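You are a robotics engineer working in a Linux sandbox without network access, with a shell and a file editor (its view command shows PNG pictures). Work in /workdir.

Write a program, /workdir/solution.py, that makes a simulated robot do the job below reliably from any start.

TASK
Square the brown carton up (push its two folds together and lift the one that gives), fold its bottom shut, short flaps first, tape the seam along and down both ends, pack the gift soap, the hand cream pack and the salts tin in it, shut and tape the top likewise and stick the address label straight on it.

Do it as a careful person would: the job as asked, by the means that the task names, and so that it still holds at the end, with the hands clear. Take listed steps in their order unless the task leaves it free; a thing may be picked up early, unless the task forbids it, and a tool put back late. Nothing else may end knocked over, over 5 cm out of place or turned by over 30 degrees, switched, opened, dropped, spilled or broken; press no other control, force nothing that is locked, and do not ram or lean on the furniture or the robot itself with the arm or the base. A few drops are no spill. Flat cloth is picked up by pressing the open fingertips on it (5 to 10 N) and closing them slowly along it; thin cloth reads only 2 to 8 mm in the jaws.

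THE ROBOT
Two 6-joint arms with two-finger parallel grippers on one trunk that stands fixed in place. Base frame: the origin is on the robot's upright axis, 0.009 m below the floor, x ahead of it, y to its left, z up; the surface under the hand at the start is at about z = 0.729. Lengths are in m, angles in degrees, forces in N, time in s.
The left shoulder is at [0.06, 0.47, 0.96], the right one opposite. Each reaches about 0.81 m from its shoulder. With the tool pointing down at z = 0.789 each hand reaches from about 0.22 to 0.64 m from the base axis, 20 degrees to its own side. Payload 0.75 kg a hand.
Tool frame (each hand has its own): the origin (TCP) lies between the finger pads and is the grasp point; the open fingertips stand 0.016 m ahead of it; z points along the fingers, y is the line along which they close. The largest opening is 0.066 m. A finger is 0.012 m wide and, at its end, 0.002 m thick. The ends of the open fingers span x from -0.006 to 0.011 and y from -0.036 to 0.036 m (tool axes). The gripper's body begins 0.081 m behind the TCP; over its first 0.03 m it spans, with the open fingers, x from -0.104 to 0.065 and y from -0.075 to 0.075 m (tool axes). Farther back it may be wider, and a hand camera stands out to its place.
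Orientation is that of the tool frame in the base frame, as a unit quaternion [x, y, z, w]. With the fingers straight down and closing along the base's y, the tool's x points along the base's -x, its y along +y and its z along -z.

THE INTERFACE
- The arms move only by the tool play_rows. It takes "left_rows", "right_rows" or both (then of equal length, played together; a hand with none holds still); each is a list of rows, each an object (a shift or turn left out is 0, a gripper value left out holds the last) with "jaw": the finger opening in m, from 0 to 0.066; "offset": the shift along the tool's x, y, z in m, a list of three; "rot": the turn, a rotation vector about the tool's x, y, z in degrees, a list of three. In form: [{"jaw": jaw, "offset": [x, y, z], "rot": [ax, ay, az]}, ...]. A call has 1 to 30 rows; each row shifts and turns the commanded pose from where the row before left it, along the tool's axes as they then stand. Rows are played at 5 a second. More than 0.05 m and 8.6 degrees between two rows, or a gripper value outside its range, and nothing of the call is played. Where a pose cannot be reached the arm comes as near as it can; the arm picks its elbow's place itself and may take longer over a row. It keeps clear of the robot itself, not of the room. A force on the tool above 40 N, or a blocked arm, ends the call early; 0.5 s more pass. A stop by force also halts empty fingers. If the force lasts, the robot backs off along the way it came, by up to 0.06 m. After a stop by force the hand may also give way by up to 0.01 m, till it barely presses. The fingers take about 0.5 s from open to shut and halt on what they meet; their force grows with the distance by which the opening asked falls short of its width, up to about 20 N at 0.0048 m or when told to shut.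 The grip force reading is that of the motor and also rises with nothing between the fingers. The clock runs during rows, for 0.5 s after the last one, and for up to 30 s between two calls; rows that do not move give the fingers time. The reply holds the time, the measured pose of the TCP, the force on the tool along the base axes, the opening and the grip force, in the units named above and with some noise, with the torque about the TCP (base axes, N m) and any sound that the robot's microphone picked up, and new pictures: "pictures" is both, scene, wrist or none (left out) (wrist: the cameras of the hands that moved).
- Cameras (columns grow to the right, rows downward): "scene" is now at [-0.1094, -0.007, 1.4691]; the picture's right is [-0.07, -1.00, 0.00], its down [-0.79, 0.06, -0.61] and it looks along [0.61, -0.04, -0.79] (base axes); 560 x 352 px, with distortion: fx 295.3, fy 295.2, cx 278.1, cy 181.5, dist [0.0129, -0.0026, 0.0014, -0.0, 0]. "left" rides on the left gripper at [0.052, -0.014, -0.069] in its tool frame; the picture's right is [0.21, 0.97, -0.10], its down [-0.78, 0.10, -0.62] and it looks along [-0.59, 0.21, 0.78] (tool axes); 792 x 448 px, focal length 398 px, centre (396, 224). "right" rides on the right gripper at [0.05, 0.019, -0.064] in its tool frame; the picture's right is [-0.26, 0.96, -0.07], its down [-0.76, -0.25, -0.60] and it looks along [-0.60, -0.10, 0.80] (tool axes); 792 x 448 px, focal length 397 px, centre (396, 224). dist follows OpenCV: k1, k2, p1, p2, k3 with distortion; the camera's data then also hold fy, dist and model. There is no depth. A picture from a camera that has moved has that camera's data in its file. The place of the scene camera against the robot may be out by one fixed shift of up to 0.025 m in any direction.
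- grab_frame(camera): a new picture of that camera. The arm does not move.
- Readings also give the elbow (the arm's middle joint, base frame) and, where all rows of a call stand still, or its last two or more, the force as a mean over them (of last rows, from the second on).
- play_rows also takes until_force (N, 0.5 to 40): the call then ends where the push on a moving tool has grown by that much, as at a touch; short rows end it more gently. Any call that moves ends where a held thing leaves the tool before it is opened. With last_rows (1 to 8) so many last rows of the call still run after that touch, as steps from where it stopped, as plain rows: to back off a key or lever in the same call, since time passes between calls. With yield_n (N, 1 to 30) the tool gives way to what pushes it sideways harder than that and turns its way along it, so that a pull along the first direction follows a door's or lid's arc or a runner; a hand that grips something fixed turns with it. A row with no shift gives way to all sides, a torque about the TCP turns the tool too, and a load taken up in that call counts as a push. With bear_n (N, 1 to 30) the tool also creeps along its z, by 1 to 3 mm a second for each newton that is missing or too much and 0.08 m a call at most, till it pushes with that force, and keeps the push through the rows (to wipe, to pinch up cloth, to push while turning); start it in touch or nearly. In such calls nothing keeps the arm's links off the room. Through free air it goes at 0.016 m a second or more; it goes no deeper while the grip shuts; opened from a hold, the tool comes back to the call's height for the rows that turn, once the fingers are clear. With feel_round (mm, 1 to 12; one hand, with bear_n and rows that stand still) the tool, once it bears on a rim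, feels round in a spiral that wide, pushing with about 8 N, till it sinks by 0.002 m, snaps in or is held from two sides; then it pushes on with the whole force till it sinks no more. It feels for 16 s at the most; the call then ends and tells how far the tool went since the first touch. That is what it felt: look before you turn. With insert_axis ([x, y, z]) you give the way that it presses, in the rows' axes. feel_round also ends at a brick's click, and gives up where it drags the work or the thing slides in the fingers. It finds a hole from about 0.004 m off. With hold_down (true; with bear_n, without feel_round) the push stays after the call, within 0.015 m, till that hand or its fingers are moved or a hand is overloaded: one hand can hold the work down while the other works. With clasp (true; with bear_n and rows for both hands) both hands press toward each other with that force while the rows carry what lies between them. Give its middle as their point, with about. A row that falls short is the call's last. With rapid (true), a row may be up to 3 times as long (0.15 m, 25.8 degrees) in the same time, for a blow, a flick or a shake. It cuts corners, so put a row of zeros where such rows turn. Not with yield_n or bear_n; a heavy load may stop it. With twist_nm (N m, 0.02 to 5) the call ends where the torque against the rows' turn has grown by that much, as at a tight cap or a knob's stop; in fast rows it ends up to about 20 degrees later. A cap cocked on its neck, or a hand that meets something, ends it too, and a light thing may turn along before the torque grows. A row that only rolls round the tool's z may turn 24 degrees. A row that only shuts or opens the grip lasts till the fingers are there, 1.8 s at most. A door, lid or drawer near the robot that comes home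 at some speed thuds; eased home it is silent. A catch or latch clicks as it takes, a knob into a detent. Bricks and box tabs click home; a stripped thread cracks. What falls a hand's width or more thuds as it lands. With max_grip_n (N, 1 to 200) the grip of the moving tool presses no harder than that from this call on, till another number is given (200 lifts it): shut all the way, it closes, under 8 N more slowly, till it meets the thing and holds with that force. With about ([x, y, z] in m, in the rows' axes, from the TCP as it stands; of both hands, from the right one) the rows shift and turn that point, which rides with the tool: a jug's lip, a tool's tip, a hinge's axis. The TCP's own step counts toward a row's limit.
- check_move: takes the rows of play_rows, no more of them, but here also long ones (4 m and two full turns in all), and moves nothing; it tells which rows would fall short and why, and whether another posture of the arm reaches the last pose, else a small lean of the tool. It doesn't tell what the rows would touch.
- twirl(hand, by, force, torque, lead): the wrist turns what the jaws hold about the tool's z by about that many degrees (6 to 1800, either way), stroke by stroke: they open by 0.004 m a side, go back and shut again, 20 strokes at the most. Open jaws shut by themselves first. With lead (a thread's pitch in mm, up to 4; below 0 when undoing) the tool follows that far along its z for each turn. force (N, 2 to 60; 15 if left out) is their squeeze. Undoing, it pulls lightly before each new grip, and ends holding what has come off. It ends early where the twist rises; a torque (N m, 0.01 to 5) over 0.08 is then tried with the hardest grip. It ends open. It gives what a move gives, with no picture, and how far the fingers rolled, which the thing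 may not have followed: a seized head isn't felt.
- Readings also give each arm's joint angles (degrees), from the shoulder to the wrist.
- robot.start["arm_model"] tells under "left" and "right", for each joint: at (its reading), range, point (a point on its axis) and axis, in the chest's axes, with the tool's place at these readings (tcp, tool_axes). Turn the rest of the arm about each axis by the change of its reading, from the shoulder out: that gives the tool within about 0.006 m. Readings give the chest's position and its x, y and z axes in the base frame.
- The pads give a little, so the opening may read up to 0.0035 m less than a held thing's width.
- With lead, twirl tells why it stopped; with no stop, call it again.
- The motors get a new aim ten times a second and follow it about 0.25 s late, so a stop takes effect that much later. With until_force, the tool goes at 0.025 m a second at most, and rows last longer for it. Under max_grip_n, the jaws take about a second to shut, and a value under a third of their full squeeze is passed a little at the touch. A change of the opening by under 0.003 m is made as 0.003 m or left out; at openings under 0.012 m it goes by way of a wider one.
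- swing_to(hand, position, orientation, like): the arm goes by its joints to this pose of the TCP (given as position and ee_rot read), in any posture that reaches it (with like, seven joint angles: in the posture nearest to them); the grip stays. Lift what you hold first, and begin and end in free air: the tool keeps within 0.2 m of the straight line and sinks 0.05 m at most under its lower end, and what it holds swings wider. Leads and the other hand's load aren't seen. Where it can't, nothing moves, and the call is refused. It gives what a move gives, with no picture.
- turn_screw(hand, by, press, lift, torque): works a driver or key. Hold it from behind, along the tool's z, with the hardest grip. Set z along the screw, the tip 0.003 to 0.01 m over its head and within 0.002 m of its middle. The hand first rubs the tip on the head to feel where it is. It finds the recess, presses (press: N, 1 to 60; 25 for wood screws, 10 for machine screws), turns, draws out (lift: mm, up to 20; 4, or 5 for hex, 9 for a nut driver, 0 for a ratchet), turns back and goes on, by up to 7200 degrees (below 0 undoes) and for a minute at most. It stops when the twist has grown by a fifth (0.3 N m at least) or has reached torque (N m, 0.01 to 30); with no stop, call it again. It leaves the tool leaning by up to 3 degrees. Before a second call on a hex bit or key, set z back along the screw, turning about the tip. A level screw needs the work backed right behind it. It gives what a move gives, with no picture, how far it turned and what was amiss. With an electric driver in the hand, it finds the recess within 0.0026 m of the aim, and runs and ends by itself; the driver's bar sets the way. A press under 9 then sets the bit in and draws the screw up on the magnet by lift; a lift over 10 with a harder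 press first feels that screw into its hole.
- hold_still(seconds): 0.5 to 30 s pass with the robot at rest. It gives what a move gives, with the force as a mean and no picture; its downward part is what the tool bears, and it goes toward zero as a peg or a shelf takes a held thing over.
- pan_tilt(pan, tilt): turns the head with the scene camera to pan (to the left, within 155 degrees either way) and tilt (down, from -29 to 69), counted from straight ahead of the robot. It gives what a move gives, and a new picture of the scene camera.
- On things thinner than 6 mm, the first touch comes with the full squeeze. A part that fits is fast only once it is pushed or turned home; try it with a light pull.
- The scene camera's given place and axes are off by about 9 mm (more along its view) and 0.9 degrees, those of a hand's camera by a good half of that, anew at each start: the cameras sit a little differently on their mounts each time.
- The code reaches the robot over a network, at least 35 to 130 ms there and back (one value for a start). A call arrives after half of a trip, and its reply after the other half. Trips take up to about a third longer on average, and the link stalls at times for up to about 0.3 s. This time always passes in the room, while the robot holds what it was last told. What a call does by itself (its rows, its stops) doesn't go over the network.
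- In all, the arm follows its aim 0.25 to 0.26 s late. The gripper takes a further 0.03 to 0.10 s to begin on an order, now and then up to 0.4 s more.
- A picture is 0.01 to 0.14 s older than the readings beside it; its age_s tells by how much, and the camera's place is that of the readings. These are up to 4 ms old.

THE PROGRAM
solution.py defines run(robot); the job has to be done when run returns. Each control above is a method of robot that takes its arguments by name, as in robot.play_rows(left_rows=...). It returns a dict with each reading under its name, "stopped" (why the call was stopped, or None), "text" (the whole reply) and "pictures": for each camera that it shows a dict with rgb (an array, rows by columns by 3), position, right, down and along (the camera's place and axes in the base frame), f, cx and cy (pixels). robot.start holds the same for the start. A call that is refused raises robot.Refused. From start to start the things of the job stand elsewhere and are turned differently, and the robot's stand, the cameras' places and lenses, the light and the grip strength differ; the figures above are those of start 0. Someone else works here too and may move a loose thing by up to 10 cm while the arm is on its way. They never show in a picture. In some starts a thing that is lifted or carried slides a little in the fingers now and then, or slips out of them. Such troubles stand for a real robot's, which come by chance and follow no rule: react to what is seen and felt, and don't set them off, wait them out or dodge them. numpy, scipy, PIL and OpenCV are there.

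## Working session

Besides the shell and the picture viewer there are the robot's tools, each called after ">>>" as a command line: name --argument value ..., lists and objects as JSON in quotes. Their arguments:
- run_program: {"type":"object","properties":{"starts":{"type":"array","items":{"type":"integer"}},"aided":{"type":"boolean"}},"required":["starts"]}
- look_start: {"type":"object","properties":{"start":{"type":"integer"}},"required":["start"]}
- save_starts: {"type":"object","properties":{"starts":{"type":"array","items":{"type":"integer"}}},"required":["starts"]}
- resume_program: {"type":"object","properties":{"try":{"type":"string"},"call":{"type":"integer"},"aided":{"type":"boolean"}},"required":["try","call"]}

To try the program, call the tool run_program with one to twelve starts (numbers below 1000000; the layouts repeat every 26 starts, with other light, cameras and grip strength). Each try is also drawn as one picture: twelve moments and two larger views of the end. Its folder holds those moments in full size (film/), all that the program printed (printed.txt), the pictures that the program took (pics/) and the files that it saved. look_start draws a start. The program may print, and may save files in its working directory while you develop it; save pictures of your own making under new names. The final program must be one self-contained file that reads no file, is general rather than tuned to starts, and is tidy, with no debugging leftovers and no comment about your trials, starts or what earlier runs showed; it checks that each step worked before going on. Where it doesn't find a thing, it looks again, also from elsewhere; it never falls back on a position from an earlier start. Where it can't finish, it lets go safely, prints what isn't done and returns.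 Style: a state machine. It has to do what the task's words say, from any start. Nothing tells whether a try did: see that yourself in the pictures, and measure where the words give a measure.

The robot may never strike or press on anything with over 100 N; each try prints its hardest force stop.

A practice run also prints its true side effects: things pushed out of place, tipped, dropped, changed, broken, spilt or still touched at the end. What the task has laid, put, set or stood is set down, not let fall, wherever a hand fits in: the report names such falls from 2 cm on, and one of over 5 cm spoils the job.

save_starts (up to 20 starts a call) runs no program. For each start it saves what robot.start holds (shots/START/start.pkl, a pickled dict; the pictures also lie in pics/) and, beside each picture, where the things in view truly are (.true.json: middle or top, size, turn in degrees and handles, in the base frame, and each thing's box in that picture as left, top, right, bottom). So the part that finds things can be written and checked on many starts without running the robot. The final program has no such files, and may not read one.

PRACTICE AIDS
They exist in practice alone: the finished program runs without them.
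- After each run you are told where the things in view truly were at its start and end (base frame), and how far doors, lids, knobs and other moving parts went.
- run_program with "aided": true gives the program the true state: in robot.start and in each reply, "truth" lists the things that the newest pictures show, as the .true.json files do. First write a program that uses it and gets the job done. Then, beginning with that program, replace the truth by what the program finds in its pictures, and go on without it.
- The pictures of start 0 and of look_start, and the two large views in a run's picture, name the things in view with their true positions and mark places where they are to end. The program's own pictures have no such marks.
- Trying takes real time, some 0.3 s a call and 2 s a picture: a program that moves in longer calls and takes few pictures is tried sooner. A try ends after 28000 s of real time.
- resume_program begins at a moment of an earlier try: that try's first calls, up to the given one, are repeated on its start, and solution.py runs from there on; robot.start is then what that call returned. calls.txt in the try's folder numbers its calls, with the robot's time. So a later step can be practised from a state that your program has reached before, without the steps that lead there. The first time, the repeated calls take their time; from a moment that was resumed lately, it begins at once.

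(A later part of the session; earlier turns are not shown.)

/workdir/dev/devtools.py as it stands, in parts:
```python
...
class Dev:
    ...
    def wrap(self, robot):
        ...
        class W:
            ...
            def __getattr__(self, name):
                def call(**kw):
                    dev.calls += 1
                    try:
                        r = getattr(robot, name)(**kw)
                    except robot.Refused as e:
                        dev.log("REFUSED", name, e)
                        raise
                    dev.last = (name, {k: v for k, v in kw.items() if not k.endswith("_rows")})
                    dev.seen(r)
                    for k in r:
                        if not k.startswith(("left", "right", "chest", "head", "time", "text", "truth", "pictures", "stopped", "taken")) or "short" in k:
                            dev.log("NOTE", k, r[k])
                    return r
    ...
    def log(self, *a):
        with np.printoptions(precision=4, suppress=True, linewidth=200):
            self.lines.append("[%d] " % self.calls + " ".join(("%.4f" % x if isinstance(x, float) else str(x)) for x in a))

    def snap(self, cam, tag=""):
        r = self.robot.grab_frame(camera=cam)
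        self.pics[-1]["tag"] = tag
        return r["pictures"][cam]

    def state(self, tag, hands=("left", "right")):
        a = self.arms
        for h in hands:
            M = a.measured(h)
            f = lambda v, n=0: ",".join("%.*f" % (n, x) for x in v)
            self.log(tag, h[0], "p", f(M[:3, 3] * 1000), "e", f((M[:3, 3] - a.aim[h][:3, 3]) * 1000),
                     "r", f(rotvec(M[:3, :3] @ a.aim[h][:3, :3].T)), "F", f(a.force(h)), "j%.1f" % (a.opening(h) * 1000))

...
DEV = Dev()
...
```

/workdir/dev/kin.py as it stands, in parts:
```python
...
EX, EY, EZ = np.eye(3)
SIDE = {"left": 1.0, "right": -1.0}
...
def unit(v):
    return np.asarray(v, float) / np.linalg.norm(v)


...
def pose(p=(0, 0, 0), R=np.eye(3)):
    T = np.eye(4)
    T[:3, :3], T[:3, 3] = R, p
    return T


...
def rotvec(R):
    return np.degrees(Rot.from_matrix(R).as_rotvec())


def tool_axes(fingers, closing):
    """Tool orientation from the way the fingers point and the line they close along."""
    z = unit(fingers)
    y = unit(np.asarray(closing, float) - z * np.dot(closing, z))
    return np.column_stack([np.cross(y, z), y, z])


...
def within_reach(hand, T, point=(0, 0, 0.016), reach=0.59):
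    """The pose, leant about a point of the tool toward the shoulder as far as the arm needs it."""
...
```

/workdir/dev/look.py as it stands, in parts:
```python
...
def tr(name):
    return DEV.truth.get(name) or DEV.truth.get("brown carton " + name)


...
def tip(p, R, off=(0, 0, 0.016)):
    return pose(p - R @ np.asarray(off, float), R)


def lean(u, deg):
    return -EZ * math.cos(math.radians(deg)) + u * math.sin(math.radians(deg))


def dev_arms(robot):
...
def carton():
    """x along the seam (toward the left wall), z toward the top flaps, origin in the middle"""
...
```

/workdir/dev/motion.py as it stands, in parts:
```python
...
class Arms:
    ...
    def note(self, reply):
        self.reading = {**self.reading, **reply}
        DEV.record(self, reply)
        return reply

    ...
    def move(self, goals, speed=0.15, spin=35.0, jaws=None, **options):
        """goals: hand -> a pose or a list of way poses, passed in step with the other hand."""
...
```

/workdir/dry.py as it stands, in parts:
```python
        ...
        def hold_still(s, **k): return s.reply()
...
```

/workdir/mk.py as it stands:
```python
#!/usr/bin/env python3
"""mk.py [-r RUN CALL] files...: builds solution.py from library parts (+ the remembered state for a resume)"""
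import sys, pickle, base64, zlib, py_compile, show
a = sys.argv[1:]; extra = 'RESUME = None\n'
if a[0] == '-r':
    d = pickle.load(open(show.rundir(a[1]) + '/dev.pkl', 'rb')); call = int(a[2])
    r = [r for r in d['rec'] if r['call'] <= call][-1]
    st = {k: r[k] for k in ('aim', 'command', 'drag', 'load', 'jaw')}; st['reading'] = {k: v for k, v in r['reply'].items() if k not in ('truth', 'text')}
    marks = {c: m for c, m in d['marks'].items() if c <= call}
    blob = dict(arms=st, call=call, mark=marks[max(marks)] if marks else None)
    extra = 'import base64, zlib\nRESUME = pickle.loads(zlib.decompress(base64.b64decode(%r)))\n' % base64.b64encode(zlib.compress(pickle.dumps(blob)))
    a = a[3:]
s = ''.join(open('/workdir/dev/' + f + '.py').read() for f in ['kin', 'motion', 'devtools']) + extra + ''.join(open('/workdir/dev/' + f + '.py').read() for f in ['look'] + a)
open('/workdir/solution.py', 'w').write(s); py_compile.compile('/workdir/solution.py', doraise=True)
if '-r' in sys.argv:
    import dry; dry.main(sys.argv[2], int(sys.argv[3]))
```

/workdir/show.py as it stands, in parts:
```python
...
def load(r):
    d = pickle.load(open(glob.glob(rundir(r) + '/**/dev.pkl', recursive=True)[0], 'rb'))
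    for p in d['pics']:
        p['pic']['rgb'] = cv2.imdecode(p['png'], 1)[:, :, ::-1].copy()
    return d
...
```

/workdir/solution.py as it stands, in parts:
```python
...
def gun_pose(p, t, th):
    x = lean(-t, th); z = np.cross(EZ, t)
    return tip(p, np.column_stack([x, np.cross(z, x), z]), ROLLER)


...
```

```bash
cd /workdir && cat >> dev/look.py <<'EOF'


FLAP = {"near": "right bottom flap", "far": "left bottom flap", "L": "front bottom flap", "R": "back bottom flap"}


def hinge(name):
    K = carton(); p = np.array(tr(FLAP[name])["pivot"]); a = np.array(tr(FLAP[name])["axis"])
    i = unit(np.cross(a, EZ)); i = i * np.sign(i @ (K[:3, 3] - p))
    return p, i


def fp(h, H, r, z, f=1, ln=28, s=0.0, w=0.033):
    p, i = H
    off = (0, f * SIDE[h] * w, 0.016)
    return within_reach(h, tip(p + r * i + z * EZ + s * np.cross(i, EZ), tool_axes(lean(i, ln), -SIDE[h] * i), off), off)


def st(tag, snap=True):
    if snap:
        DEV.snap("scene", tag)
    K = carton()
    DEV.log(tag, " ".join("%s=%.0f%s" % (k, tr(v)["now"], "" if "brown carton " + v in DEV.fresh else "?") for k, v in FLAP.items()), "wall=%.0f" % tr("left wall")["now"], np.round(K[:3, 3] * 1000), "yaw", tr("brown carton")["yaw"], "tilt", tr("brown carton")["tilt"])
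EOF
cat > dev/x.py <<'EOF'


def experiment(robot):
    A = dev_arms(robot)
    st("begin")
    N, F = hinge("near"), hinge("far")
    A.move({"left": [fp("left", N, r, z, -1) for r, z in ((0.045, 0.0), (0.052, -0.02))]}, speed=0.06)
    A.move({"right": [fp("right", F, -0.03, 0.11), fp("right", F, -0.02, 0.058)]}); st("ready")
    A.move({"right": [fp("right", F, r, z) for r, z in ((0.015, 0.052), (0.03, 0.04), (0.04, 0.004), (0.035, -0.02))]}, speed=0.04); st("folded")
    A.move({"right": [fp("right", F, 0.035, 0.01), fp("right", F, 0, 0.05), fp("right", F, 0.035, 0.055, -1)]}, speed=0.06)
    F = hinge("far")
    A.move({"right": [fp("right", F, r, z, -1) for r, z in ((0.05, 0.02), (0.055, 0.0), (0.05, -0.02), (0.045, -0.035), (0.04, -0.045), (0.033, -0.055))]}, speed=0.04)
    A.note(robot.hold_still(seconds=10)); st("over")
    A.move({h: [fp(h, H, 0.05, -0.02, -1), fp(h, H, 0.04, 0.05, -1), fp(h, H, 0.02, 0.14, -1)] for h, H in (("left", N), ("right", F))}, speed=0.08); st("shorts")
    L, R = hinge("L"), hinge("R")
    A.move({"left": fp("left", L, -0.02, 0.11), "right": fp("right", R, -0.02, 0.11)})
    A.move({"left": fp("left", L, -0.02, 0.058), "right": [fp("right", R, -0.02, 0.05), fp("right", R, -0.012, -0.005), fp("right", R, -0.004, -0.005)]}, speed=0.06); st("ready")
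    A.move({"left": [fp("left", L, r, z) for r, z in ((0.015, 0.052), (0.03, 0.04), (0.04, 0.004))]}, speed=0.04); st("L90"); DEV.state("")
    A.move({"left": fp("left", L, 0.04, -0.012)}, speed=0.03); st("L+"); DEV.state("")
EOF
./mk.py -r 32 101 x
```

```text
dry: 0 jumps
```

>>> resume_program --try "runs/032_start19" --call 101 --aided true

```text
start 19: the program ran to its end; ended at 227 s after 19 calls; force stops 1, the hardest at 40 N; side effects: parcel back is still touched; parcel front bottom is still touched; picture: runs/033_start19/film.png
truly, at the start (base frame, m): brown carton middle [0.35, 0.069, 0.729], turned -87.0 degrees; gift soap middle [0.319, 0.418, 0.749], turned 69.0 degrees; brown carton inside top [0.306, 0.066, 0.806], turned -87.0 degrees; hand cream pack middle [0.413, 0.371, 0.75], turned 53.0 degrees; salts tin middle [0.483, 0.356, 0.754], turned -176.0 degrees; address label middle [0.461, -0.417, 0.811], turned -81.0 degrees; brown carton back wall middle [0.359, -0.081, 0.738], turned to 178.0 degrees (shut 90.0, open 0.0); order tray middle [0.399, 0.384, 0.733], turned -110.0 degrees; brown carton left wall middle [0.348, 0.104, 0.736], turned to 2.0 degrees (shut 90.0, open 0.0); brown carton back bottom flap middle [0.27, -0.086, 0.738], turned to 0.0 degrees (shut 90.0, open 0.0); brown carton back top flap middle [0.448, -0.075, 0.738], turned to 0.0 degrees (shut 90.0, open 0.0); brown carton front bottom flap middle [0.261, 0.064, 0.729], turned to 0.0 degrees (shut 90.0, open 0.0); brown carton front top flap middle [0.439, 0.074, 0.729], turned to 0.0 degrees (shut 90.0, open 0.0); brown carton left bottom flap middle [0.263, 0.099, 0.736], turned to 0.0 degrees (shut 90.0, open 0.0); brown carton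 left top flap middle [0.433, 0.109, 0.736], turned to 0.0 degrees (shut 90.0, open 0.0); red tape gun middle [0.431, -0.274, 0.764], turned 9.0 degrees
truly, at the end (base frame, m): brown carton middle [0.374, 0.057, 0.854], turned 152.0 degrees; gift soap middle [0.321, 0.418, 0.749], turned 69.0 degrees; brown carton inside top [0.338, -0.011, 0.898], turned 152.0 degrees; hand cream pack middle [0.416, 0.371, 0.75], turned 54.0 degrees; salts tin middle [0.485, 0.356, 0.754], turned -176.0 degrees; address label middle [0.461, -0.417, 0.811], turned -81.0 degrees; brown carton front bottom flap middle [0.373, 0.056, 0.943], turned to 2.3 degrees (shut 90.0, open 0.0); brown carton back bottom flap middle [0.296, -0.076, 0.943], turned to -1.4 degrees (shut 90.0, open 0.0); brown carton back wall middle [0.296, -0.076, 0.854], turned to 92.6 degrees (shut 90.0, open 0.0); brown carton right bottom flap middle [0.269, 0.024, 0.901], turned to 88.9 degrees (shut 90.0, open 0.0); brown carton left bottom flap middle [0.429, -0.059, 0.938], turned to 8.2 degrees (shut 90.0, open 0.0); brown carton right wall middle [0.236, 0.043, 0.854], turned to 87.4 degrees (shut 90.0, open 0.0); brown carton left wall middle [0.434, -0.062, 0.854], turned to 87.4 degrees (shut 90.0, open 0.0); brown carton back top flap middle [0.297, -0.074, 0.765], turned to 3.2 degrees (shut 90.0, open 0.0); brown carton front top flap middle [0.374, 0.057, 0.765], turned to -0.8 degrees (shut 90.0, open 0.0); brown carton right top flap middle [0.237, 0.043, 0.769], turned to 0.0 degrees (shut 90.0, open 0.0)
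truly, parts that move: brown carton back wall turns from 90 (shut) to 0 (open) degrees: 178 at the start, 92.2 to 178 on the way, 92.6 at the end; brown carton left wall turns from 90 (shut) to 0 (open) degrees: 2 at the start, 2 to 87.8 on the way, 87.4 at the end; brown carton back bottom flap turns from 90 (shut) to 0 (open) degrees: 0 at the start, -1.5 to 0 on the way, -1.4 at the end; brown carton back top flap turns from 90 (shut) to 0 (open) degrees: 0 at the start, -1.1 to 3.2 on the way, 3.2 at the end; brown carton front bottom flap turns from 90 (shut) to 0 (open) degrees: 0 at the start, -1.1 to 2.3 on the way, 2.3 at the end; brown carton front top flap turns from 90 (shut) to 0 (open) degrees: 0 at the start, -0.8 to 3.9 on the way, -0.8 at the end; brown carton left bottom flap turns from 90 (shut) to 0 (open) degrees: 0 at the start, 0 to 18.7 on the way, 8.2 at the end; brown carton left top flap turns from 90 (shut) to 0 (open) degrees: 0 at the start, -0.1 to 0 on the way, -0.1 at the end
```

```bash
cd /workdir && ./lg; ./show.py l -c 3 -s 0.55 --crop 170,90,434,270
```

```text
[102] begin near=88 far=7 L=-1 R=-1 wall=88 [340. -10. 854.] yaw 155.0000 tilt 90
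[105] ready near=111 far=7 L=-1 R=-1 wall=87 [342. -11. 854.] yaw 155.0000 tilt 90
[107] folded near=108 far=7 L=-1 R=-1 wall=87 [331.  -6. 854.] yaw 155.0000 tilt 90
[109] NOTE stops so far 1, the hardest at 40 N
[109] stopped: in row 18 (right hand): the force on the tool passed its limit
[110] NOTE stops so far 1, the hardest at 40 N
[111] over near=109 far=18 L=-1 R=-1 wall=87 [338.   0. 854.] yaw 157.0000 tilt 90
[112] NOTE stops so far 1, the hardest at 40 N
[113] shorts near=89 far=8 L=-1 R=-1 wall=87 [330.  -5. 854.] yaw 156.0000 tilt 90
[114] NOTE stops so far 1, the hardest at 40 N
[115] NOTE stops so far 1, the hardest at 40 N
[116] ready near=89 far=8 L=-1 R=-1 wall=87 [330.  -3. 854.] yaw 156.0000 tilt 90
[117] NOTE stops so far 1, the hardest at 40 N
[118] L90 near=89 far=8 L=2 R=-1 wall=87 [335.  -9. 854.] yaw 152.0000 tilt 90
[118]  l p 380,35,954 e 41,27,15 r -1,-2,4 F 6,10,12 j66.0
[118]  r p 301,-59,922 e -2,-1,-7 r -1,1,-0 F -5,-10,6 j66.0
[119] NOTE stops so far 1, the hardest at 40 N
[120] L+ near=89 far=8 L=2 R=-1 wall=87 [335.  -9. 854.] yaw 152.0000 tilt 90
[120]  l p 382,34,937 e 43,26,14 r -1,-2,4 F 8,7,13 j66.0
[120]  r p 301,-59,922 e -2,-1,-7 r -1,1,-0 F -5,-9,7 j66.0
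```

View /workdir/tmp/a.png

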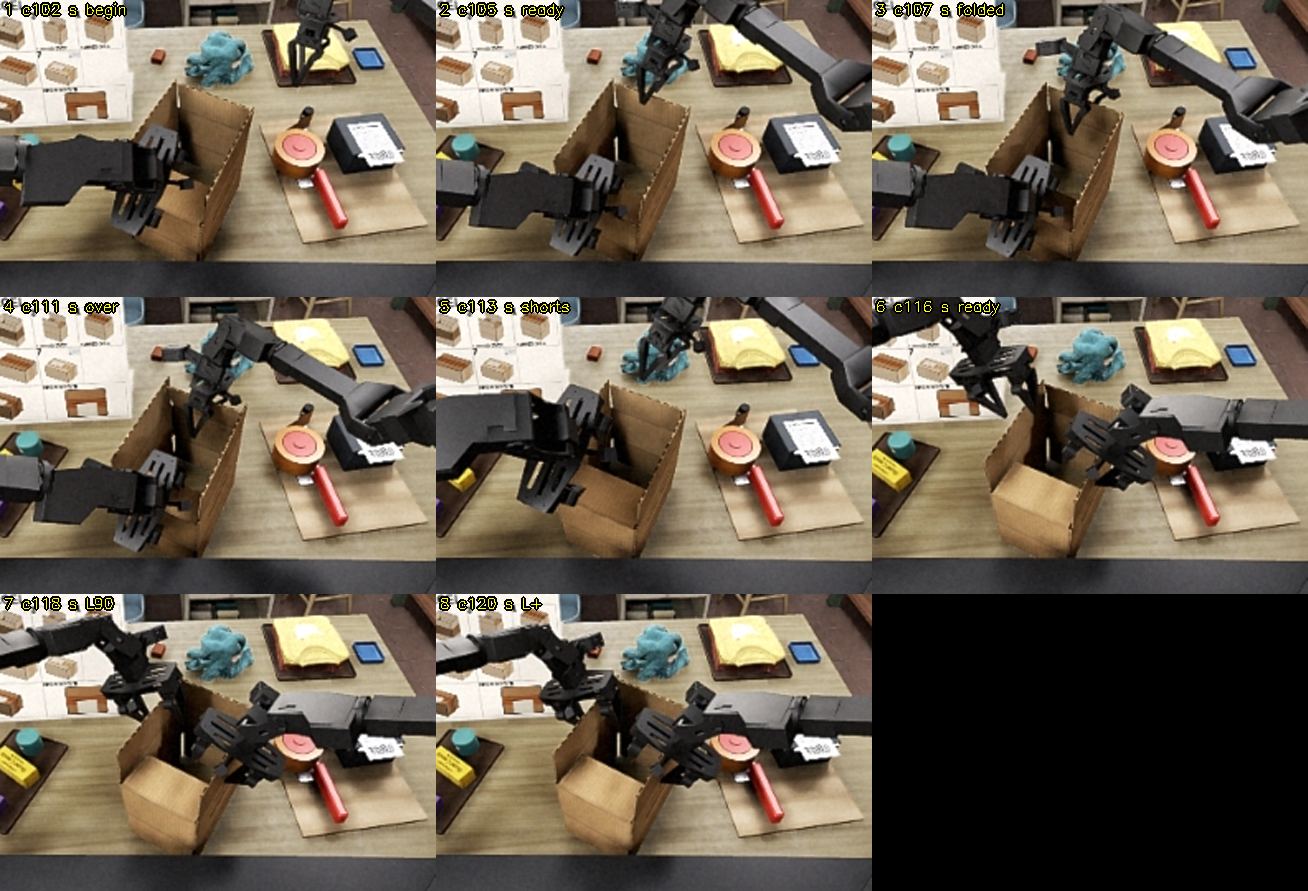

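```bash
cd /workdir && sed -i 's/"stopped", "taken"))/"stop", "taken"))/' dev/devtools.py && cat > rec.py <<'EOF'
#!/usr/bin/env python3
"""rec.py RUN hand c0 c1: tracking error and force per call"""
import sys, show, numpy as np
sys.path.insert(0, '/workdir/dev'); from kin import *
d = show.load(sys.argv[1]); f = lambda v: ",".join("%.0f" % x for x in v)
for r in d['rec']:
    if int(sys.argv[3]) <= r['call'] <= int(sys.argv[4]):
        for h in [h for h in SIDE if h[0] in sys.argv[2]]:
            y = r['reply']; M = pose(y[h + '_position'], Rot.from_quat(y[h + '_ee_rot']).as_matrix())
            print(r['call'], h[0], 'p', f(M[:3, 3] * 1e3), 'e', f((M - r['aim'][h])[:3, 3] * 1e3), 'r', f(rotvec(M[:3, :3] @ r['aim'][h][:3, :3].T)), 'F', f(y[h + '_contact_force']), 'j%.1f' % (y[h + '_opening'] * 1e3), 'z', f(M[:3, 2] * 100), 'q', f(np.delete(y[h + '_joint angles'], 2)))
EOF
chmod +x rec.py; ./rec.py 33 r 103 110;  ./rec.py 33 l 103 106; ./show.py 33 2 3 4 -c 3 -s 0.55 --crop 240,85,350,215
```

```text
103 r p 419,-198,1047 e 2,-0,-3 r -0,0,-0 F 20,10,3 j65.8 z -40,24,-89 q 27,28,56,24,109,-30
104 r p 436,-60,992 e -0,-1,5 r 0,-0,0 F -20,-16,-7 j65.8 z -29,35,-89 q 38,44,38,27,97,-20
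106 r p 414,-46,933 e 24,-15,22 r 1,-2,-3 F -6,-14,17 j65.5 z -37,26,-89 q 41,50,40,26,97,-18
108 r p 441,-61,955 e 0,0,-1 r -0,0,0 F -11,-7,-0 j65.8 z -32,33,-89 q 38,48,39,28,96,-20
109 r p 430,-35,897 e 0,0,0 r 0,0,0 F -12,-11,-1 j66.0 z -36,30,-88 q 40,55,36,27,93,-22
110 r p 431,-36,898 e 1,-1,1 r -0,-0,0 F -16,-15,-1 j65.8 z -36,30,-89 q 40,55,36,27,93,-22
103 l p 252,30,882 e -0,-1,3 r -1,-0,0 F -0,-0,5 j65.8 z 42,-23,-88 q 75,20,103,-32,41,159
104 l p 252,30,881 e -1,-1,2 r -0,-0,-0 F -2,2,4 j65.8 z 42,-22,-88 q 75,20,103,-32,41,158
106 l p 251,30,880 e -2,-1,1 r -0,0,-0 F -2,2,3 j66.0 z 42,-22,-88 q 75,20,103,-31,41,158
```

View /workdir/tmp/a.png

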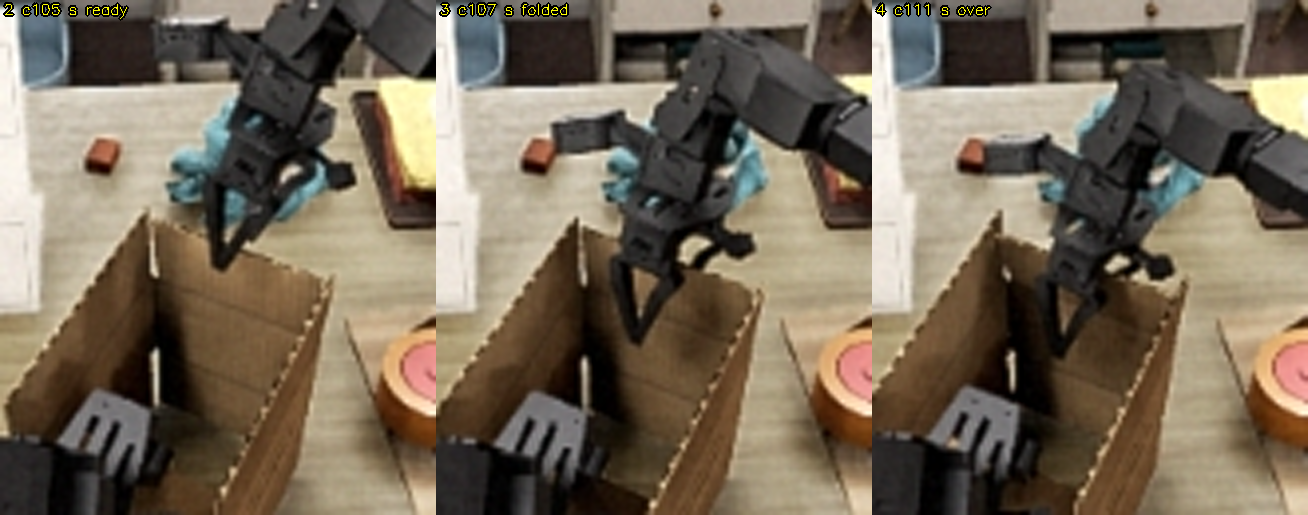

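```bash
cd /workdir && cat > dev/x.py <<'EOF'


def experiment(robot):
    A = dev_arms(robot)
    st("begin")
    N, F = hinge("near"), hinge("far")
    for r, z in ((-0.005, 0.058), (0.01, 0.058), (0.025, 0.058), (0.04, 0.056), (0.055, 0.05), (0.065, 0.035), (0.07, 0.015), (0.065, 0.0)):
        A.move({"right": fp("right", F, r, z)}, speed=0.04); st("r%.3f" % r); DEV.state("", ["right"])
EOF
./mk.py -r 33 105 x
```

```text
dry: 0 jumps
```

>>> resume_program --try "runs/033_start19" --call 105 --aided true

```text
start 19: the program ran to its end; ended at 201 s after 17 calls; force stops 0; side effects: parcel right is still touched; parcel left bottom is still touched; parcel right bottom is still touched; picture: runs/034_start19/film.png
truly, at the start (base frame, m): brown carton middle [0.35, 0.069, 0.729], turned -87.0 degrees; gift soap middle [0.319, 0.418, 0.749], turned 69.0 degrees; brown carton inside top [0.306, 0.066, 0.806], turned -87.0 degrees; hand cream pack middle [0.413, 0.371, 0.75], turned 53.0 degrees; salts tin middle [0.483, 0.356, 0.754], turned -176.0 degrees; address label middle [0.461, -0.417, 0.811], turned -81.0 degrees; brown carton back wall middle [0.359, -0.081, 0.738], turned to 178.0 degrees (shut 90.0, open 0.0); order tray middle [0.399, 0.384, 0.733], turned -110.0 degrees; brown carton left wall middle [0.348, 0.104, 0.736], turned to 2.0 degrees (shut 90.0, open 0.0); brown carton back bottom flap middle [0.27, -0.086, 0.738], turned to 0.0 degrees (shut 90.0, open 0.0); brown carton back top flap middle [0.448, -0.075, 0.738], turned to 0.0 degrees (shut 90.0, open 0.0); brown carton front bottom flap middle [0.261, 0.064, 0.729], turned to 0.0 degrees (shut 90.0, open 0.0); brown carton front top flap middle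 [0.439, 0.074, 0.729], turned to 0.0 degrees (shut 90.0, open 0.0); brown carton left bottom flap middle [0.263, 0.099, 0.736], turned to 0.0 degrees (shut 90.0, open 0.0); brown carton left top flap middle [0.433, 0.109, 0.736], turned to 0.0 degrees (shut 90.0, open 0.0); red tape gun middle [0.431, -0.274, 0.764], turned 9.0 degrees
truly, at the end (base frame, m): brown carton middle [0.367, 0.062, 0.854], turned 155.0 degrees; gift soap middle [0.321, 0.418, 0.749], turned 69.0 degrees; brown carton inside top [0.335, -0.007, 0.898], turned 155.0 degrees; hand cream pack middle [0.416, 0.371, 0.75], turned 54.0 degrees; salts tin middle [0.485, 0.356, 0.754], turned -176.0 degrees; address label middle [0.461, -0.417, 0.811], turned -81.0 degrees; brown carton right bottom flap middle [0.263, 0.024, 0.888], turned to 108.7 degrees (shut 90.0, open 0.0); brown carton right wall middle [0.23, 0.041, 0.854], turned to 87.4 degrees (shut 90.0, open 0.0); brown carton left bottom flap middle [0.4, -0.035, 0.905], turned to 83.9 degrees (shut 90.0, open 0.0); brown carton front bottom flap middle [0.367, 0.063, 0.943], turned to -1.1 degrees (shut 90.0, open 0.0); brown carton back bottom flap middle [0.297, -0.075, 0.943], turned to -1.4 degrees (shut 90.0, open 0.0); brown carton left wall middle [0.434, -0.053, 0.854], turned to 87.4 degrees (shut 90.0, open 0.0); brown carton right top flap middle [0.23, 0.041, 0.769], turned to 0.0 degrees (shut 90.0, open 0.0); brown carton back wall middle [0.297, -0.074, 0.854], turned to 92.6 degrees (shut 90.0, open 0.0); brown carton back top flap middle [0.297, -0.074, 0.765], turned to 0.1 degrees (shut 90.0, open 0.0); brown carton front top flap middle [0.367, 0.062, 0.765], turned to 1.3 degrees (shut 90.0, open 0.0)
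truly, parts that move: brown carton back wall turns from 90 (shut) to 0 (open) degrees: 178 at the start, 92.2 to 178 on the way, 92.6 at the end; brown carton left wall turns from 90 (shut) to 0 (open) degrees: 2 at the start, 2 to 87.8 on the way, 87.4 at the end; brown carton back bottom flap turns from 90 (shut) to 0 (open) degrees: 0 at the start, -1.4 to 0 on the way, -1.4 at the end; brown carton back top flap turns from 90 (shut) to 0 (open) degrees: 0 at the start, 0 to 1.1 on the way, 0.1 at the end; brown carton front bottom flap turns from 90 (shut) to 0 (open) degrees: 0 at the start, -1.1 to 0 on the way, -1.1 at the end; brown carton front top flap turns from 90 (shut) to 0 (open) degrees: 0 at the start, -0.1 to 1.3 on the way, 1.3 at the end; brown carton left bottom flap turns from 90 (shut) to 0 (open) degrees: 0 at the start, 0 to 83.9 on the way, 83.9 at the end; brown carton left top flap turns from 90 (shut) to 0 (open) degrees: 0 at the start, 0 to 0 on the way, 0 at the end
```

```bash
cd /workdir && ./lg
```

```text
[106] begin near=111 far=7 L=-1 R=-1 wall=87 [342. -11. 854.] yaw 155.0000 tilt 90
[108] r-0.005 near=111 far=7 L=-1 R=-1 wall=87 [342. -11. 854.] yaw 155.0000 tilt 90
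[108]  r p 425,-54,991 e 0,-1,4 r 0,-0,0 F -14,-12,-5 j65.8
[110] r0.010 near=111 far=10 L=-1 R=-1 wall=87 [341. -11. 854.] yaw 155.0000 tilt 90
[110]  r p 415,-48,986 e 4,-2,-2 r 0,-0,-0 F 24,19,5 j66.0
[112] r0.025 near=109 far=11 L=-1 R=-1 wall=88 [332.  -8. 856.] yaw 155.0000 tilt 90
[112]  r p 404,-44,991 e 4,-4,3 r -0,-0,-1 F -15,-14,-4 j66.0
[114] r0.040 near=109 far=18 L=-1 R=-1 wall=87 [331.  -8. 856.] yaw 155.0000 tilt 90
[114]  r p 398,-40,988 e 12,-8,2 r -0,-0,-1 F 25,18,7 j66.0
[116] r0.055 near=110 far=27 L=-1 R=-1 wall=88 [330.  -8. 857.] yaw 154.0000 tilt 90
[116]  r p 390,-37,987 e 17,-12,7 r 0,-1,-2 F -12,-18,-3 j66.0
[118] r0.065 near=109 far=47 L=-1 R=-1 wall=88 [330.  -9. 855.] yaw 154.0000 tilt 90
[118]  r p 378,-30,973 e 13,-10,7 r 0,-1,-2 F 8,1,8 j66.0
[120] r0.070 near=109 far=70 L=-1 R=-1 wall=87 [330.  -7. 854.] yaw 155.0000 tilt 90
[120]  r p 370,-22,953 e 10,-5,7 r 0,-1,-1 F 0,-5,7 j65.8
[122] r0.065 near=109 far=84 L=-1 R=-1 wall=87 [332.  -6. 854.] yaw 155.0000 tilt 90
[122]  r p 369,-20,941 e 4,-0,11 r 0,-0,-1 F 4,1,10 j65.5
```

```bash
cd /workdir
cat > dev/x.py <<'EOF'


def experiment(robot):
    A = dev_arms(robot)
    st("begin")
    N, F = hinge("near"), hinge("far")
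    A.move({"right": [fp("right", F, 0.05, -0.02)]}, speed=0.04)
    A.note(robot.hold_still(seconds=3)); st("f")
    A.move({"right": [fp("right", F, 0.035, 0.01), fp("right", F, 0, 0.05), fp("right", F, 0.035, 0.055, -1)]}, speed=0.06)
    F = hinge("far")
    A.move({"right": [fp("right", F, r, z, -1) for r, z in ((0.05, 0.02), (0.055, 0.0), (0.05, -0.02), (0.045, -0.035), (0.04, -0.045), (0.033, -0.055))]}, speed=0.04)
    A.note(robot.hold_still(seconds=10)); st("over")
    A.move({h: [fp(h, H, 0.05, -0.02, -1), fp(h, H, 0.04, 0.05, -1), fp(h, H, 0.02, 0.14, -1)] for h, H in (("left", N), ("right", F))}, speed=0.08); st("shorts")
    L, R = hinge("L"), hinge("R")
    A.move({"left": fp("left", L, -0.02, 0.11), "right": fp("right", R, -0.02, 0.11)})
    A.move({"left": fp("left", L, -0.02, 0.058), "right": [fp("right", R, -0.02, 0.05), fp("right", R, -0.012, -0.005), fp("right", R, -0.004, -0.005)]}, speed=0.06); st("ready")
    for r, z, f in ((0.0, 0.058, 2), (0.015, 0.056, 6), (0.03, 0.05, 6), (0.045, 0.037, 4), (0.055, 0.015, 1), (0.055, 0.0, 0), (0.055, -0.02, 0)):
        A.move({"left": fp("left", L, r, z), "right": A.aim["right"]}, speed=0.03, push={"left": L[1] * f, "right": R[1] * f}); st("r%.3f" % r); DEV.state("")
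EOF
./mk.py -r 34 122 x
```

```text
dry: 0 jumps
```

>>> resume_program --try "runs/034_start19" --call 122 --aided true

```text
start 19: the program ran to its end; ended at 243 s after 27 calls; force stops 0; side effects: parcel front bottom is still touched; picture: runs/035_start19/film.png
truly, at the start (base frame, m): brown carton middle [0.35, 0.069, 0.729], turned -87.0 degrees; gift soap middle [0.319, 0.418, 0.749], turned 69.0 degrees; brown carton inside top [0.306, 0.066, 0.806], turned -87.0 degrees; hand cream pack middle [0.413, 0.371, 0.75], turned 53.0 degrees; salts tin middle [0.483, 0.356, 0.754], turned -176.0 degrees; address label middle [0.461, -0.417, 0.811], turned -81.0 degrees; brown carton back wall middle [0.359, -0.081, 0.738], turned to 178.0 degrees (shut 90.0, open 0.0); order tray middle [0.399, 0.384, 0.733], turned -110.0 degrees; brown carton left wall middle [0.348, 0.104, 0.736], turned to 2.0 degrees (shut 90.0, open 0.0); brown carton back bottom flap middle [0.27, -0.086, 0.738], turned to 0.0 degrees (shut 90.0, open 0.0); brown carton back top flap middle [0.448, -0.075, 0.738], turned to 0.0 degrees (shut 90.0, open 0.0); brown carton front bottom flap middle [0.261, 0.064, 0.729], turned to 0.0 degrees (shut 90.0, open 0.0); brown carton front top flap middle [0.439, 0.074, 0.729], turned to 0.0 degrees (shut 90.0, open 0.0); brown carton left bottom flap middle [0.263, 0.099, 0.736], turned to 0.0 degrees (shut 90.0, open 0.0); brown carton left top flap middle [0.433, 0.109, 0.736], turned to 0.0 degrees (shut 90.0, open 0.0); red tape gun middle [0.431, -0.274, 0.764], turned 9.0 degrees
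truly, at the end (base frame, m): brown carton middle [0.386, 0.061, 0.854], turned 152.0 degrees; gift soap middle [0.321, 0.418, 0.749], turned 69.0 degrees; brown carton inside top [0.35, -0.006, 0.898], turned 152.0 degrees; hand cream pack middle [0.416, 0.371, 0.75], turned 54.0 degrees; salts tin middle [0.485, 0.356, 0.754], turned -176.0 degrees; address label middle [0.461, -0.417, 0.811], turned -81.0 degrees; brown carton back bottom flap middle [0.307, -0.072, 0.943], turned to -1.4 degrees (shut 90.0, open 0.0); brown carton front bottom flap middle [0.368, 0.028, 0.904], turned to 90.3 degrees (shut 90.0, open 0.0); brown carton back wall middle [0.308, -0.071, 0.854], turned to 92.6 degrees (shut 90.0, open 0.0); brown carton left bottom flap middle [0.413, -0.038, 0.901], turned to 90.0 degrees (shut 90.0, open 0.0); brown carton right bottom flap middle [0.281, 0.029, 0.901], turned to 90.0 degrees (shut 90.0, open 0.0); brown carton left wall middle [0.445, -0.058, 0.854], turned to 87.4 degrees (shut 90.0, open 0.0); brown carton right wall middle [0.248, 0.048, 0.854], turned to 87.4 degrees (shut 90.0, open 0.0); brown carton back top flap middle [0.308, -0.071, 0.765], turned to 0.7 degrees (shut 90.0, open 0.0); brown carton front top flap middle [0.385, 0.059, 0.765], turned to 4.2 degrees (shut 90.0, open 0.0); brown carton right top flap middle [0.248, 0.048, 0.769], turned to 0.0 degrees (shut 90.0, open 0.0)
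truly, parts that move: brown carton back wall turns from 90 (shut) to 0 (open) degrees: 178 at the start, 92.2 to 178 on the way, 92.6 at the end; brown carton left wall turns from 90 (shut) to 0 (open) degrees: 2 at the start, 2 to 87.8 on the way, 87.4 at the end; brown carton back bottom flap turns from 90 (shut) to 0 (open) degrees: 0 at the start, -1.4 to 0 on the way, -1.4 at the end; brown carton back top flap turns from 90 (shut) to 0 (open) degrees: 0 at the start, -1.1 to 3.2 on the way, 0.7 at the end; brown carton front bottom flap turns from 90 (shut) to 0 (open) degrees: 0 at the start, -1.1 to 90.3 on the way, 90.3 at the end; brown carton front top flap turns from 90 (shut) to 0 (open) degrees: 0 at the start, -0.1 to 4.2 on the way, 4.2 at the end; brown carton left bottom flap turns from 90 (shut) to 0 (open) degrees: 0 at the start, 0 to 145.6 on the way, 90 at the end; brown carton left top flap turns from 90 (shut) to 0 (open) degrees: 0 at the start, -0.1 to 0 on the way, -0.1 at the end
```

```bash
cd /workdir && ./lg; ./show.py l 3 5 7 8 10 12 -c 3 -s 0.5 --crop 190,90,414,250
```

```text
[123] begin near=109 far=84 L=-1 R=-1 wall=87 [332.  -6. 854.] yaw 155.0000 tilt 90
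[126] f near=109 far=108 L=-1 R=-1 wall=87 [334.  -4. 854.] yaw 156.0000 tilt 90
[130] over near=109 far=146 L=-1 R=-1 wall=87 [334.  -4. 854.] yaw 156.0000 tilt 90
[132] shorts near=88 far=88 L=-1 R=-1 wall=88 [336.  -6. 854.] yaw 155.0000 tilt 90
[135] ready near=88 far=88 L=-1 R=-1 wall=88 [337.  -5. 854.] yaw 155.0000 tilt 90
[137] r0.000 near=88 far=88 L=5 R=-1 wall=87 [338.  -5. 854.] yaw 155.0000 tilt 90
[137]  l p 362,43,995 e 1,-0,3 r -0,-0,1 F -5,8,1 j65.8
[137]  r p 309,-59,931 e -0,-0,1 r -0,0,0 F -8,-12,-1 j66.0
[139] r0.015 near=88 far=88 L=18 R=-1 wall=87 [339.  -5. 855.] yaw 154.0000 tilt 91
[139]  l p 357,30,994 e 1,0,3 r -1,-0,1 F -7,16,0 j66.0
[139]  r p 310,-59,931 e 0,0,1 r -0,0,0 F -6,-12,2 j66.0
[141] r0.030 near=88 far=88 L=31 R=-1 wall=87 [340.  -4. 855.] yaw 154.0000 tilt 91
[141]  l p 352,18,990 e 3,2,5 r -1,-0,1 F -5,15,-0 j66.0
[141]  r p 310,-59,931 e 0,0,1 r -0,0,-0 F -6,-10,1 j66.0
[143] r0.045 near=88 far=88 L=42 R=-1 wall=87 [343.  -7. 855.] yaw 152.0000 tilt 91
[143]  l p 353,8,982 e 10,5,10 r -1,-1,1 F -7,19,4 j65.8
[143]  r p 311,-60,930 e 2,-1,0 r -0,0,-1 F -6,-14,0 j65.3
[145] r0.055 near=88 far=89 L=55 R=-1 wall=87 [345.  -9. 854.] yaw 152.0000 tilt 90
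[145]  l p 356,3,967 e 17,9,17 r -2,-1,2 F 4,7,15 j64.0
[145]  r p 313,-64,925 e 3,-5,-5 r -1,1,-2 F -3,-8,-2 j64.0
[147] r0.055 near=88 far=89 L=75 R=-1 wall=87 [346.  -6. 854.] yaw 152.0000 tilt 90
[147]  l p 356,-0,949 e 17,6,15 r -2,-1,2 F 9,-1,15 j64.2
[147]  r p 311,-66,921 e 1,-7,-9 r -1,1,-1 F -5,-10,-5 j64.0
[149] r0.055 near=90 far=90 L=90 R=-1 wall=87 [347.  -5. 854.] yaw 152.0000 tilt 90
[149]  l p 356,-2,935 e 17,5,20 r -2,-1,3 F 6,1,19 j64.2
[149]  r p 309,-66,920 e -0,-7,-10 r -2,1,-1 F -4,-9,-4 j64.0
```

View /workdir/tmp/a.png

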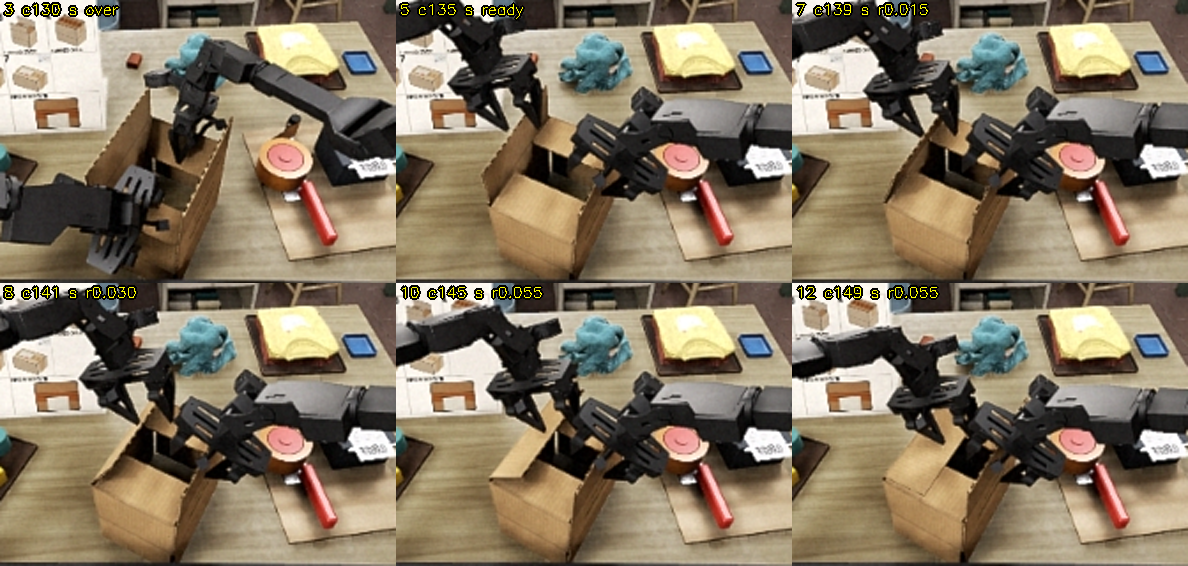

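```bash
cd /workdir && for r in 020 027; do echo == $r; sed -n '/^def experiment/,$p' runs/${r}_start19/solution.py; done; ./lg 27 | cut -c1-150 | tail -22
```

```text
== 020
def experiment(robot):
    A = dev_arms(robot)
    DEV.snap("scene")
    for ln, x, z in ((25, -0.034, -0.003), (40, -0.036, -0.006), (50, -0.037, -0.004)):
        g = tr("red tape gun"); G = pose(g["centre"], turn(EZ, g["yaw"]))
        T = G @ pose((x, -0.018, z), tool_axes(lean(EX, ln), EY))
        A.move({"right": shifted(T, 0.06 * EZ)})
        A.move({"right": T}, speed=0.05); DEV.state("at%d" % ln, ["right"])
        A.grip("right", 0.0, 3); DEV.state("grip", ["right"]); gun(); DEV.snap("right")
        for z in (0.03, 0.08):
            A.move({"right": shifted(T, z * EZ)}, speed=0.05); DEV.state("up", ["right"]); gun()
        A.note(robot.hold_still(seconds=5)); gun()
        DEV.snap("right")
        A.move({"right": shifted(T, 0.04 * EZ)}, speed=0.05); DEV.state("down", ["right"])
        A.move({"right": T}, speed=0.05); A.grip("right", 0.066, 2); gun()
        A.move({"right": shifted(T, 0.08 * EZ)}, speed=0.05); DEV.state("empty up", ["right"])
        A.move({"right": shifted(T, 0.04 * EZ)}, speed=0.05); DEV.state("empty down", ["right"])
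== 027
def experiment(robot):
    A = dev_arms(robot)
    DEV.snap("scene")
    K = carton()
    H = {}
    for h, n in (("right", "left bottom flap"), ("left", "right bottom flap")):
        p = np.array(tr(n)["pivot"]); a = unit(tr(n)["axis"]); i = np.cross(a, EZ); i *= np.sign(i @ (K[:3, 3] - p))
        H[h] = p, i; DEV.log(n, p, i)
    DEV.marks = {DEV.calls: (K, H)}
    def at(h, r, z, ln=25):
        p, i = H[h]
        return tip(p + r * i + z * EZ, tool_axes(lean(i, ln), np.cross(i, EZ)))
    A.move({"right": shifted(A.aim["right"], 0.105 * EZ)})
    for h in SIDE:
        DEV.log(at(h, 0, 0)[:3, 0], postures(h, at(h, -0.04, 0.09))[:1], postures(h, at(h, 0.035, -0.02))[:1])
    A.move({"right": shifted(A.aim["right"], vec(0.05, -0.12, 0))}, jaws={"right": 0.02})
    A.grip("left", 0.02)
    for h in SIDE:
        A.swing(h, at(h, -0.04, 0.09))
    A.move({h: at(h, -0.03, 0.05) for h in SIDE}); angles()
    for pts in (((0, 0.05), (0.02, 0.04)), ((0.035, 0.02), (0.04, 0.005)), ((0.04, 0.09),), ((0.02, 0.09), (0.02, 0.04), (0.035, 0.005), (0.035, -0.01)), ((0.035, -0.02),)):
        A.move({h: [at(h, *q) for q in pts] for h in SIDE}, speed=0.05); angles(str(pts[-1]))
    DEV.state("down"); DEV.snap("scene"); DEV.snap("left"); DEV.snap("scene")
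    A.move({h: at(h, 0.035, 0.07) for h in SIDE}, speed=0.05); angles("free"); DEV.snap("scene")
[74] left bottom flap [ 0.468 -0.073  0.901] [-0.7915  0.6112  0.    ]
[74] right bottom flap [0.269 0.029 0.901] [ 0.7915 -0.6112  0.    ]
[75] [ 0.7173 -0.5539  0.4226] [array([  73.7597,    4.5305,   98.5234,  -17.1677,   57.4923, -137.1265])] [array([  67.9791,   22.8015,   94.3151,  -
[75] [-0.7173  0.5539  0.4226] [] [array([38.703 , 54.9134, 36.3826, 24.3316, 94.5323, 77.0751])]
[78] Traceback (most recent call last):
  File "solution.py", line 330, in run
    experiment(robot)
    ~~~~~~~~~~^^^^^^^
  File "solution.py", line 457, in experiment
    A.swing(h, at(h, -0.04, 0.09))
    ~~~~~~~^^^^^^^^^^^^^^^^^^^^^^^
  File "solution.py", line 168, in swing
    q = nearest_posture(hand, T, vec(0, 0, 90, 0, 120, 0) if like is None else like)
  File "solution.py", line 133, in nearest_posture
    raise Trouble(f"the {hand} arm cannot reach {np.round(T[:3, 3], 3)}")
<run_path>.Trouble: the right arm cannot reach [ 0.505 -0.102  1.006]
```

```bash
cd /workdir && for r in $(grep -l "gun_pose(" runs/0*/solution.py | xargs grep -c "gun_pose(" | grep -v ':1$' | cut -d: -f1 | tail -1); do echo == $r; sed -n '/^def experiment/,$p' $r; cut -c1-150 $(dirname $r)/log.txt | tail -22; done; ls runs/031_start19/pics | head -30
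```

```text
== runs/022_start19/solution.py
def experiment(robot):
    global GRASP
    A = dev_arms(robot)
    DEV.snap("scene")
    t = -turn(EZ, 10) @ EX; u = turn(EZ, 10) @ EY
    c = vec(0.378, 0.017, 0.885)
    at = lambda p, th: gun_pose(vec(*p), t, th) @ GRASP
    p = c - 0.06 * u - 0.04 * t + 0.0123 * EZ
    A.move({"right": [at((0.5, -0.26, 0.94), 15), at(p + 0.03 * EZ, 15)]}); roller(A, "over")
    GRASP = inverse(true_gun(A)) @ A.measured("right"); DEV.log(GRASP)
    A.move({"right": at(p + 0.02 * EZ, 15)}); roller(A, "over")
    A.move({"left": shifted(A.aim["left"], 0.1 * EZ)}, jaws={"left": 0.066})
    L = tip(c + 0.1 * u, tool_axes(lean(-u, 30), -t))
    A.swing("left", shifted(L, 0.04 * EZ))
    A.move({"left": L}, speed=0.04); A.play({"left": [L] * 3}, push={"left": -8 * EZ}); DEV.state("hold", ["left"]); angles()
    DEV.snap("left")
    A.move({"right": at(p, 15)}, speed=0.03); roller(A, "touch")
    A.play({"right": [at(p, 15)] * 4}, push={"right": -1.5 * EZ}); roller(A, "press"); angles()
    for k in range(1, 4):
        A.move({"right": at(p + t * 0.027 * k, 15)}, speed=0.03); roller(A, "go"); angles()
    DEV.snap("left"); DEV.snap("scene")
    A.move({"right": at(p + 0.04 * EZ + t * 0.08, 15)}, speed=0.03, push={"right": 3.5 * EZ}); roller(A, "up"); angles()
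    DEV.snap("left"); DEV.snap("scene")
    DEV.log([k for k in DEV.fresh])
[85] over aim 428,-35,927 read 421,-33,932 true 432,-59,923 rot -9,-4,-4 F -8,-8,-7 j21.8
[85] [[-0.8646  0.042   0.5007 -0.0473]
 [ 0.0179  0.9984 -0.0528 -0.0146]
 [-0.5022 -0.0367 -0.864  -0.0025]
 [ 0.      0.      0.      1.    ]]
[86] over aim 428,-35,917 read 426,-34,922 true 425,-34,919 rot -0,0,-0 F -0,1,0 j21.8
[90] hold l p 359,124,901 e 0,1,2 r -0,0,1 F -1,1,13 j65.5
[90]  bb=0.1 bt=0.1 bw=87.3 fb=0.3 lb=-0.1 lt=-0.1 lw=92.7 rw=92.7 ([0.38, 0.01, 0.729], -80.0, 0)
[92] touch aim 428,-35,897 read 425,-34,901 true 423,-32,898 rot 0,0,0 F 2,-0,2 j21.8
[93] press aim 428,-35,897 read 425,-34,900 true 424,-32,897 rot 0,-0,0 F -2,-1,6 j21.8
[93]  bb=0.1 bt=0.1 bw=87.2 fb=0.3 lb=-0.1 lt=-0.1 lw=92.8 rw=92.8 ([0.38, 0.01, 0.729], -80.0, 0)
[94] go aim 401,-40,897 read 407,-40,900 true 405,-39,898 rot 0,0,0 F 13,9,5 j21.8
[94]  bb=0.1 bt=0.1 bw=87.1 fb=0.3 lb=-0.1 lt=-0.1 lw=92.9 rw=92.9 ([0.379, 0.01, 0.729], -80.0, 0)
[95] go aim 375,-45,897 read 380,-45,900 true 378,-45,898 rot 0,-0,0 F 12,8,5 j21.8
[95]  bb=0.1 bt=0.1 bw=87.1 fb=0.3 lb=-0.1 lt=-0.1 lw=92.9 rw=92.9 ([0.379, 0.01, 0.729], -80.0, 0)
[96] go aim 348,-49,897 read 354,-50,899 true 352,-50,898 rot 0,0,0 F 12,8,5 j21.8
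[96]  bb=0.1 bt=0.1 bw=87.1 fb=0.3 lb=-0.1 lt=-0.1 lw=92.9 rw=92.9 ([0.379, 0.01, 0.729], -80.0, 0)
[99] up aim 349,-49,937 read 344,-49,933 true 342,-49,930 rot 0,0,0 F 5,4,-10 j21.8
[99]  bb=0.1 bt=0.1 bw=87.1 fb=0.3 lb=-0.1 lt=-0.1 lw=92.9 rw=92.9 ([0.379, 0.01, 0.729], -80.0, 0)
[101] ['brown carton', 'gift soap', 'hand cream pack', 'salts tin', 'address label', 'red tape gun', 'brown carton left wall', 'brown carton back wall
120_scene.json
120_scene.png
```

```bash
cd /workdir && python3 - <<'EOF'
import show,glob,numpy as np,cv2
out=[]
for r in sorted(glob.glob('runs/0*')):
    n=r[5:8]+':'+r.split('start')[1]
    try: d=show.load(n)
    except Exception as e: continue
    for k,p in enumerate(d['pics']):
        g=p['truth'].get('red tape gun') if isinstance(p['truth'],dict) else None
        if g and p['cam']!='scene':
            c=np.array(g['centre']);h=np.array(g['handles'][0]); nose=c+(c-h)*1.5
            v=nose-np.array(p['pic']['position']); dist=np.linalg.norm(v)
            if dist<0.25 and v@p['pic']['along']/dist>0.7: out.append((n,k,p['cam'][0],p['tag'],round(dist,2)))
print(out)
EOF
for r in 023 024 025; do sed -n '/^def experiment/,$p' runs/${r}_start19/solution.py | head -3; done; for r in 030 031; do  sed -n '/^def experiment/,$p' runs/${r}_start19/solution.py | head -5; done
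```

```text
[('005:0', 3, 'r', '', np.float64(0.24)), ('005:0', 5, 'r', '', np.float64(0.15)), ('005:0', 6, 'r', '', np.float64(0.23)), ('005:0', 7, 'r', '', np.float64(0.18)), ('020:19', 1, 'r', '', np.float64(0.25)), ('022:19', 4, 'l', '', np.float64(0.25))]
def experiment(robot):
    global GRASP
    A = dev_arms(robot)
def experiment(robot):
    A = dev_arms(robot)
    DEV.snap("scene")
def experiment(robot):
    A = dev_arms(robot)
    DEV.snap("scene")
def experiment(robot):
    A = dev_arms(robot)
    DEV.snap("scene")
    K = carton(); h = "left"
    p = np.array(tr("right bottom flap")["pivot"]); i = unit((K[:3, 3] - p) * [1, 1, 0])
def experiment(robot):
    A = dev_arms(robot)
    DEV.snap("scene")
    K = carton(); h = "left"
    p = np.array(tr("right bottom flap")["pivot"]); i = unit((K[:3, 3] - p) * [1, 1, 0])
```

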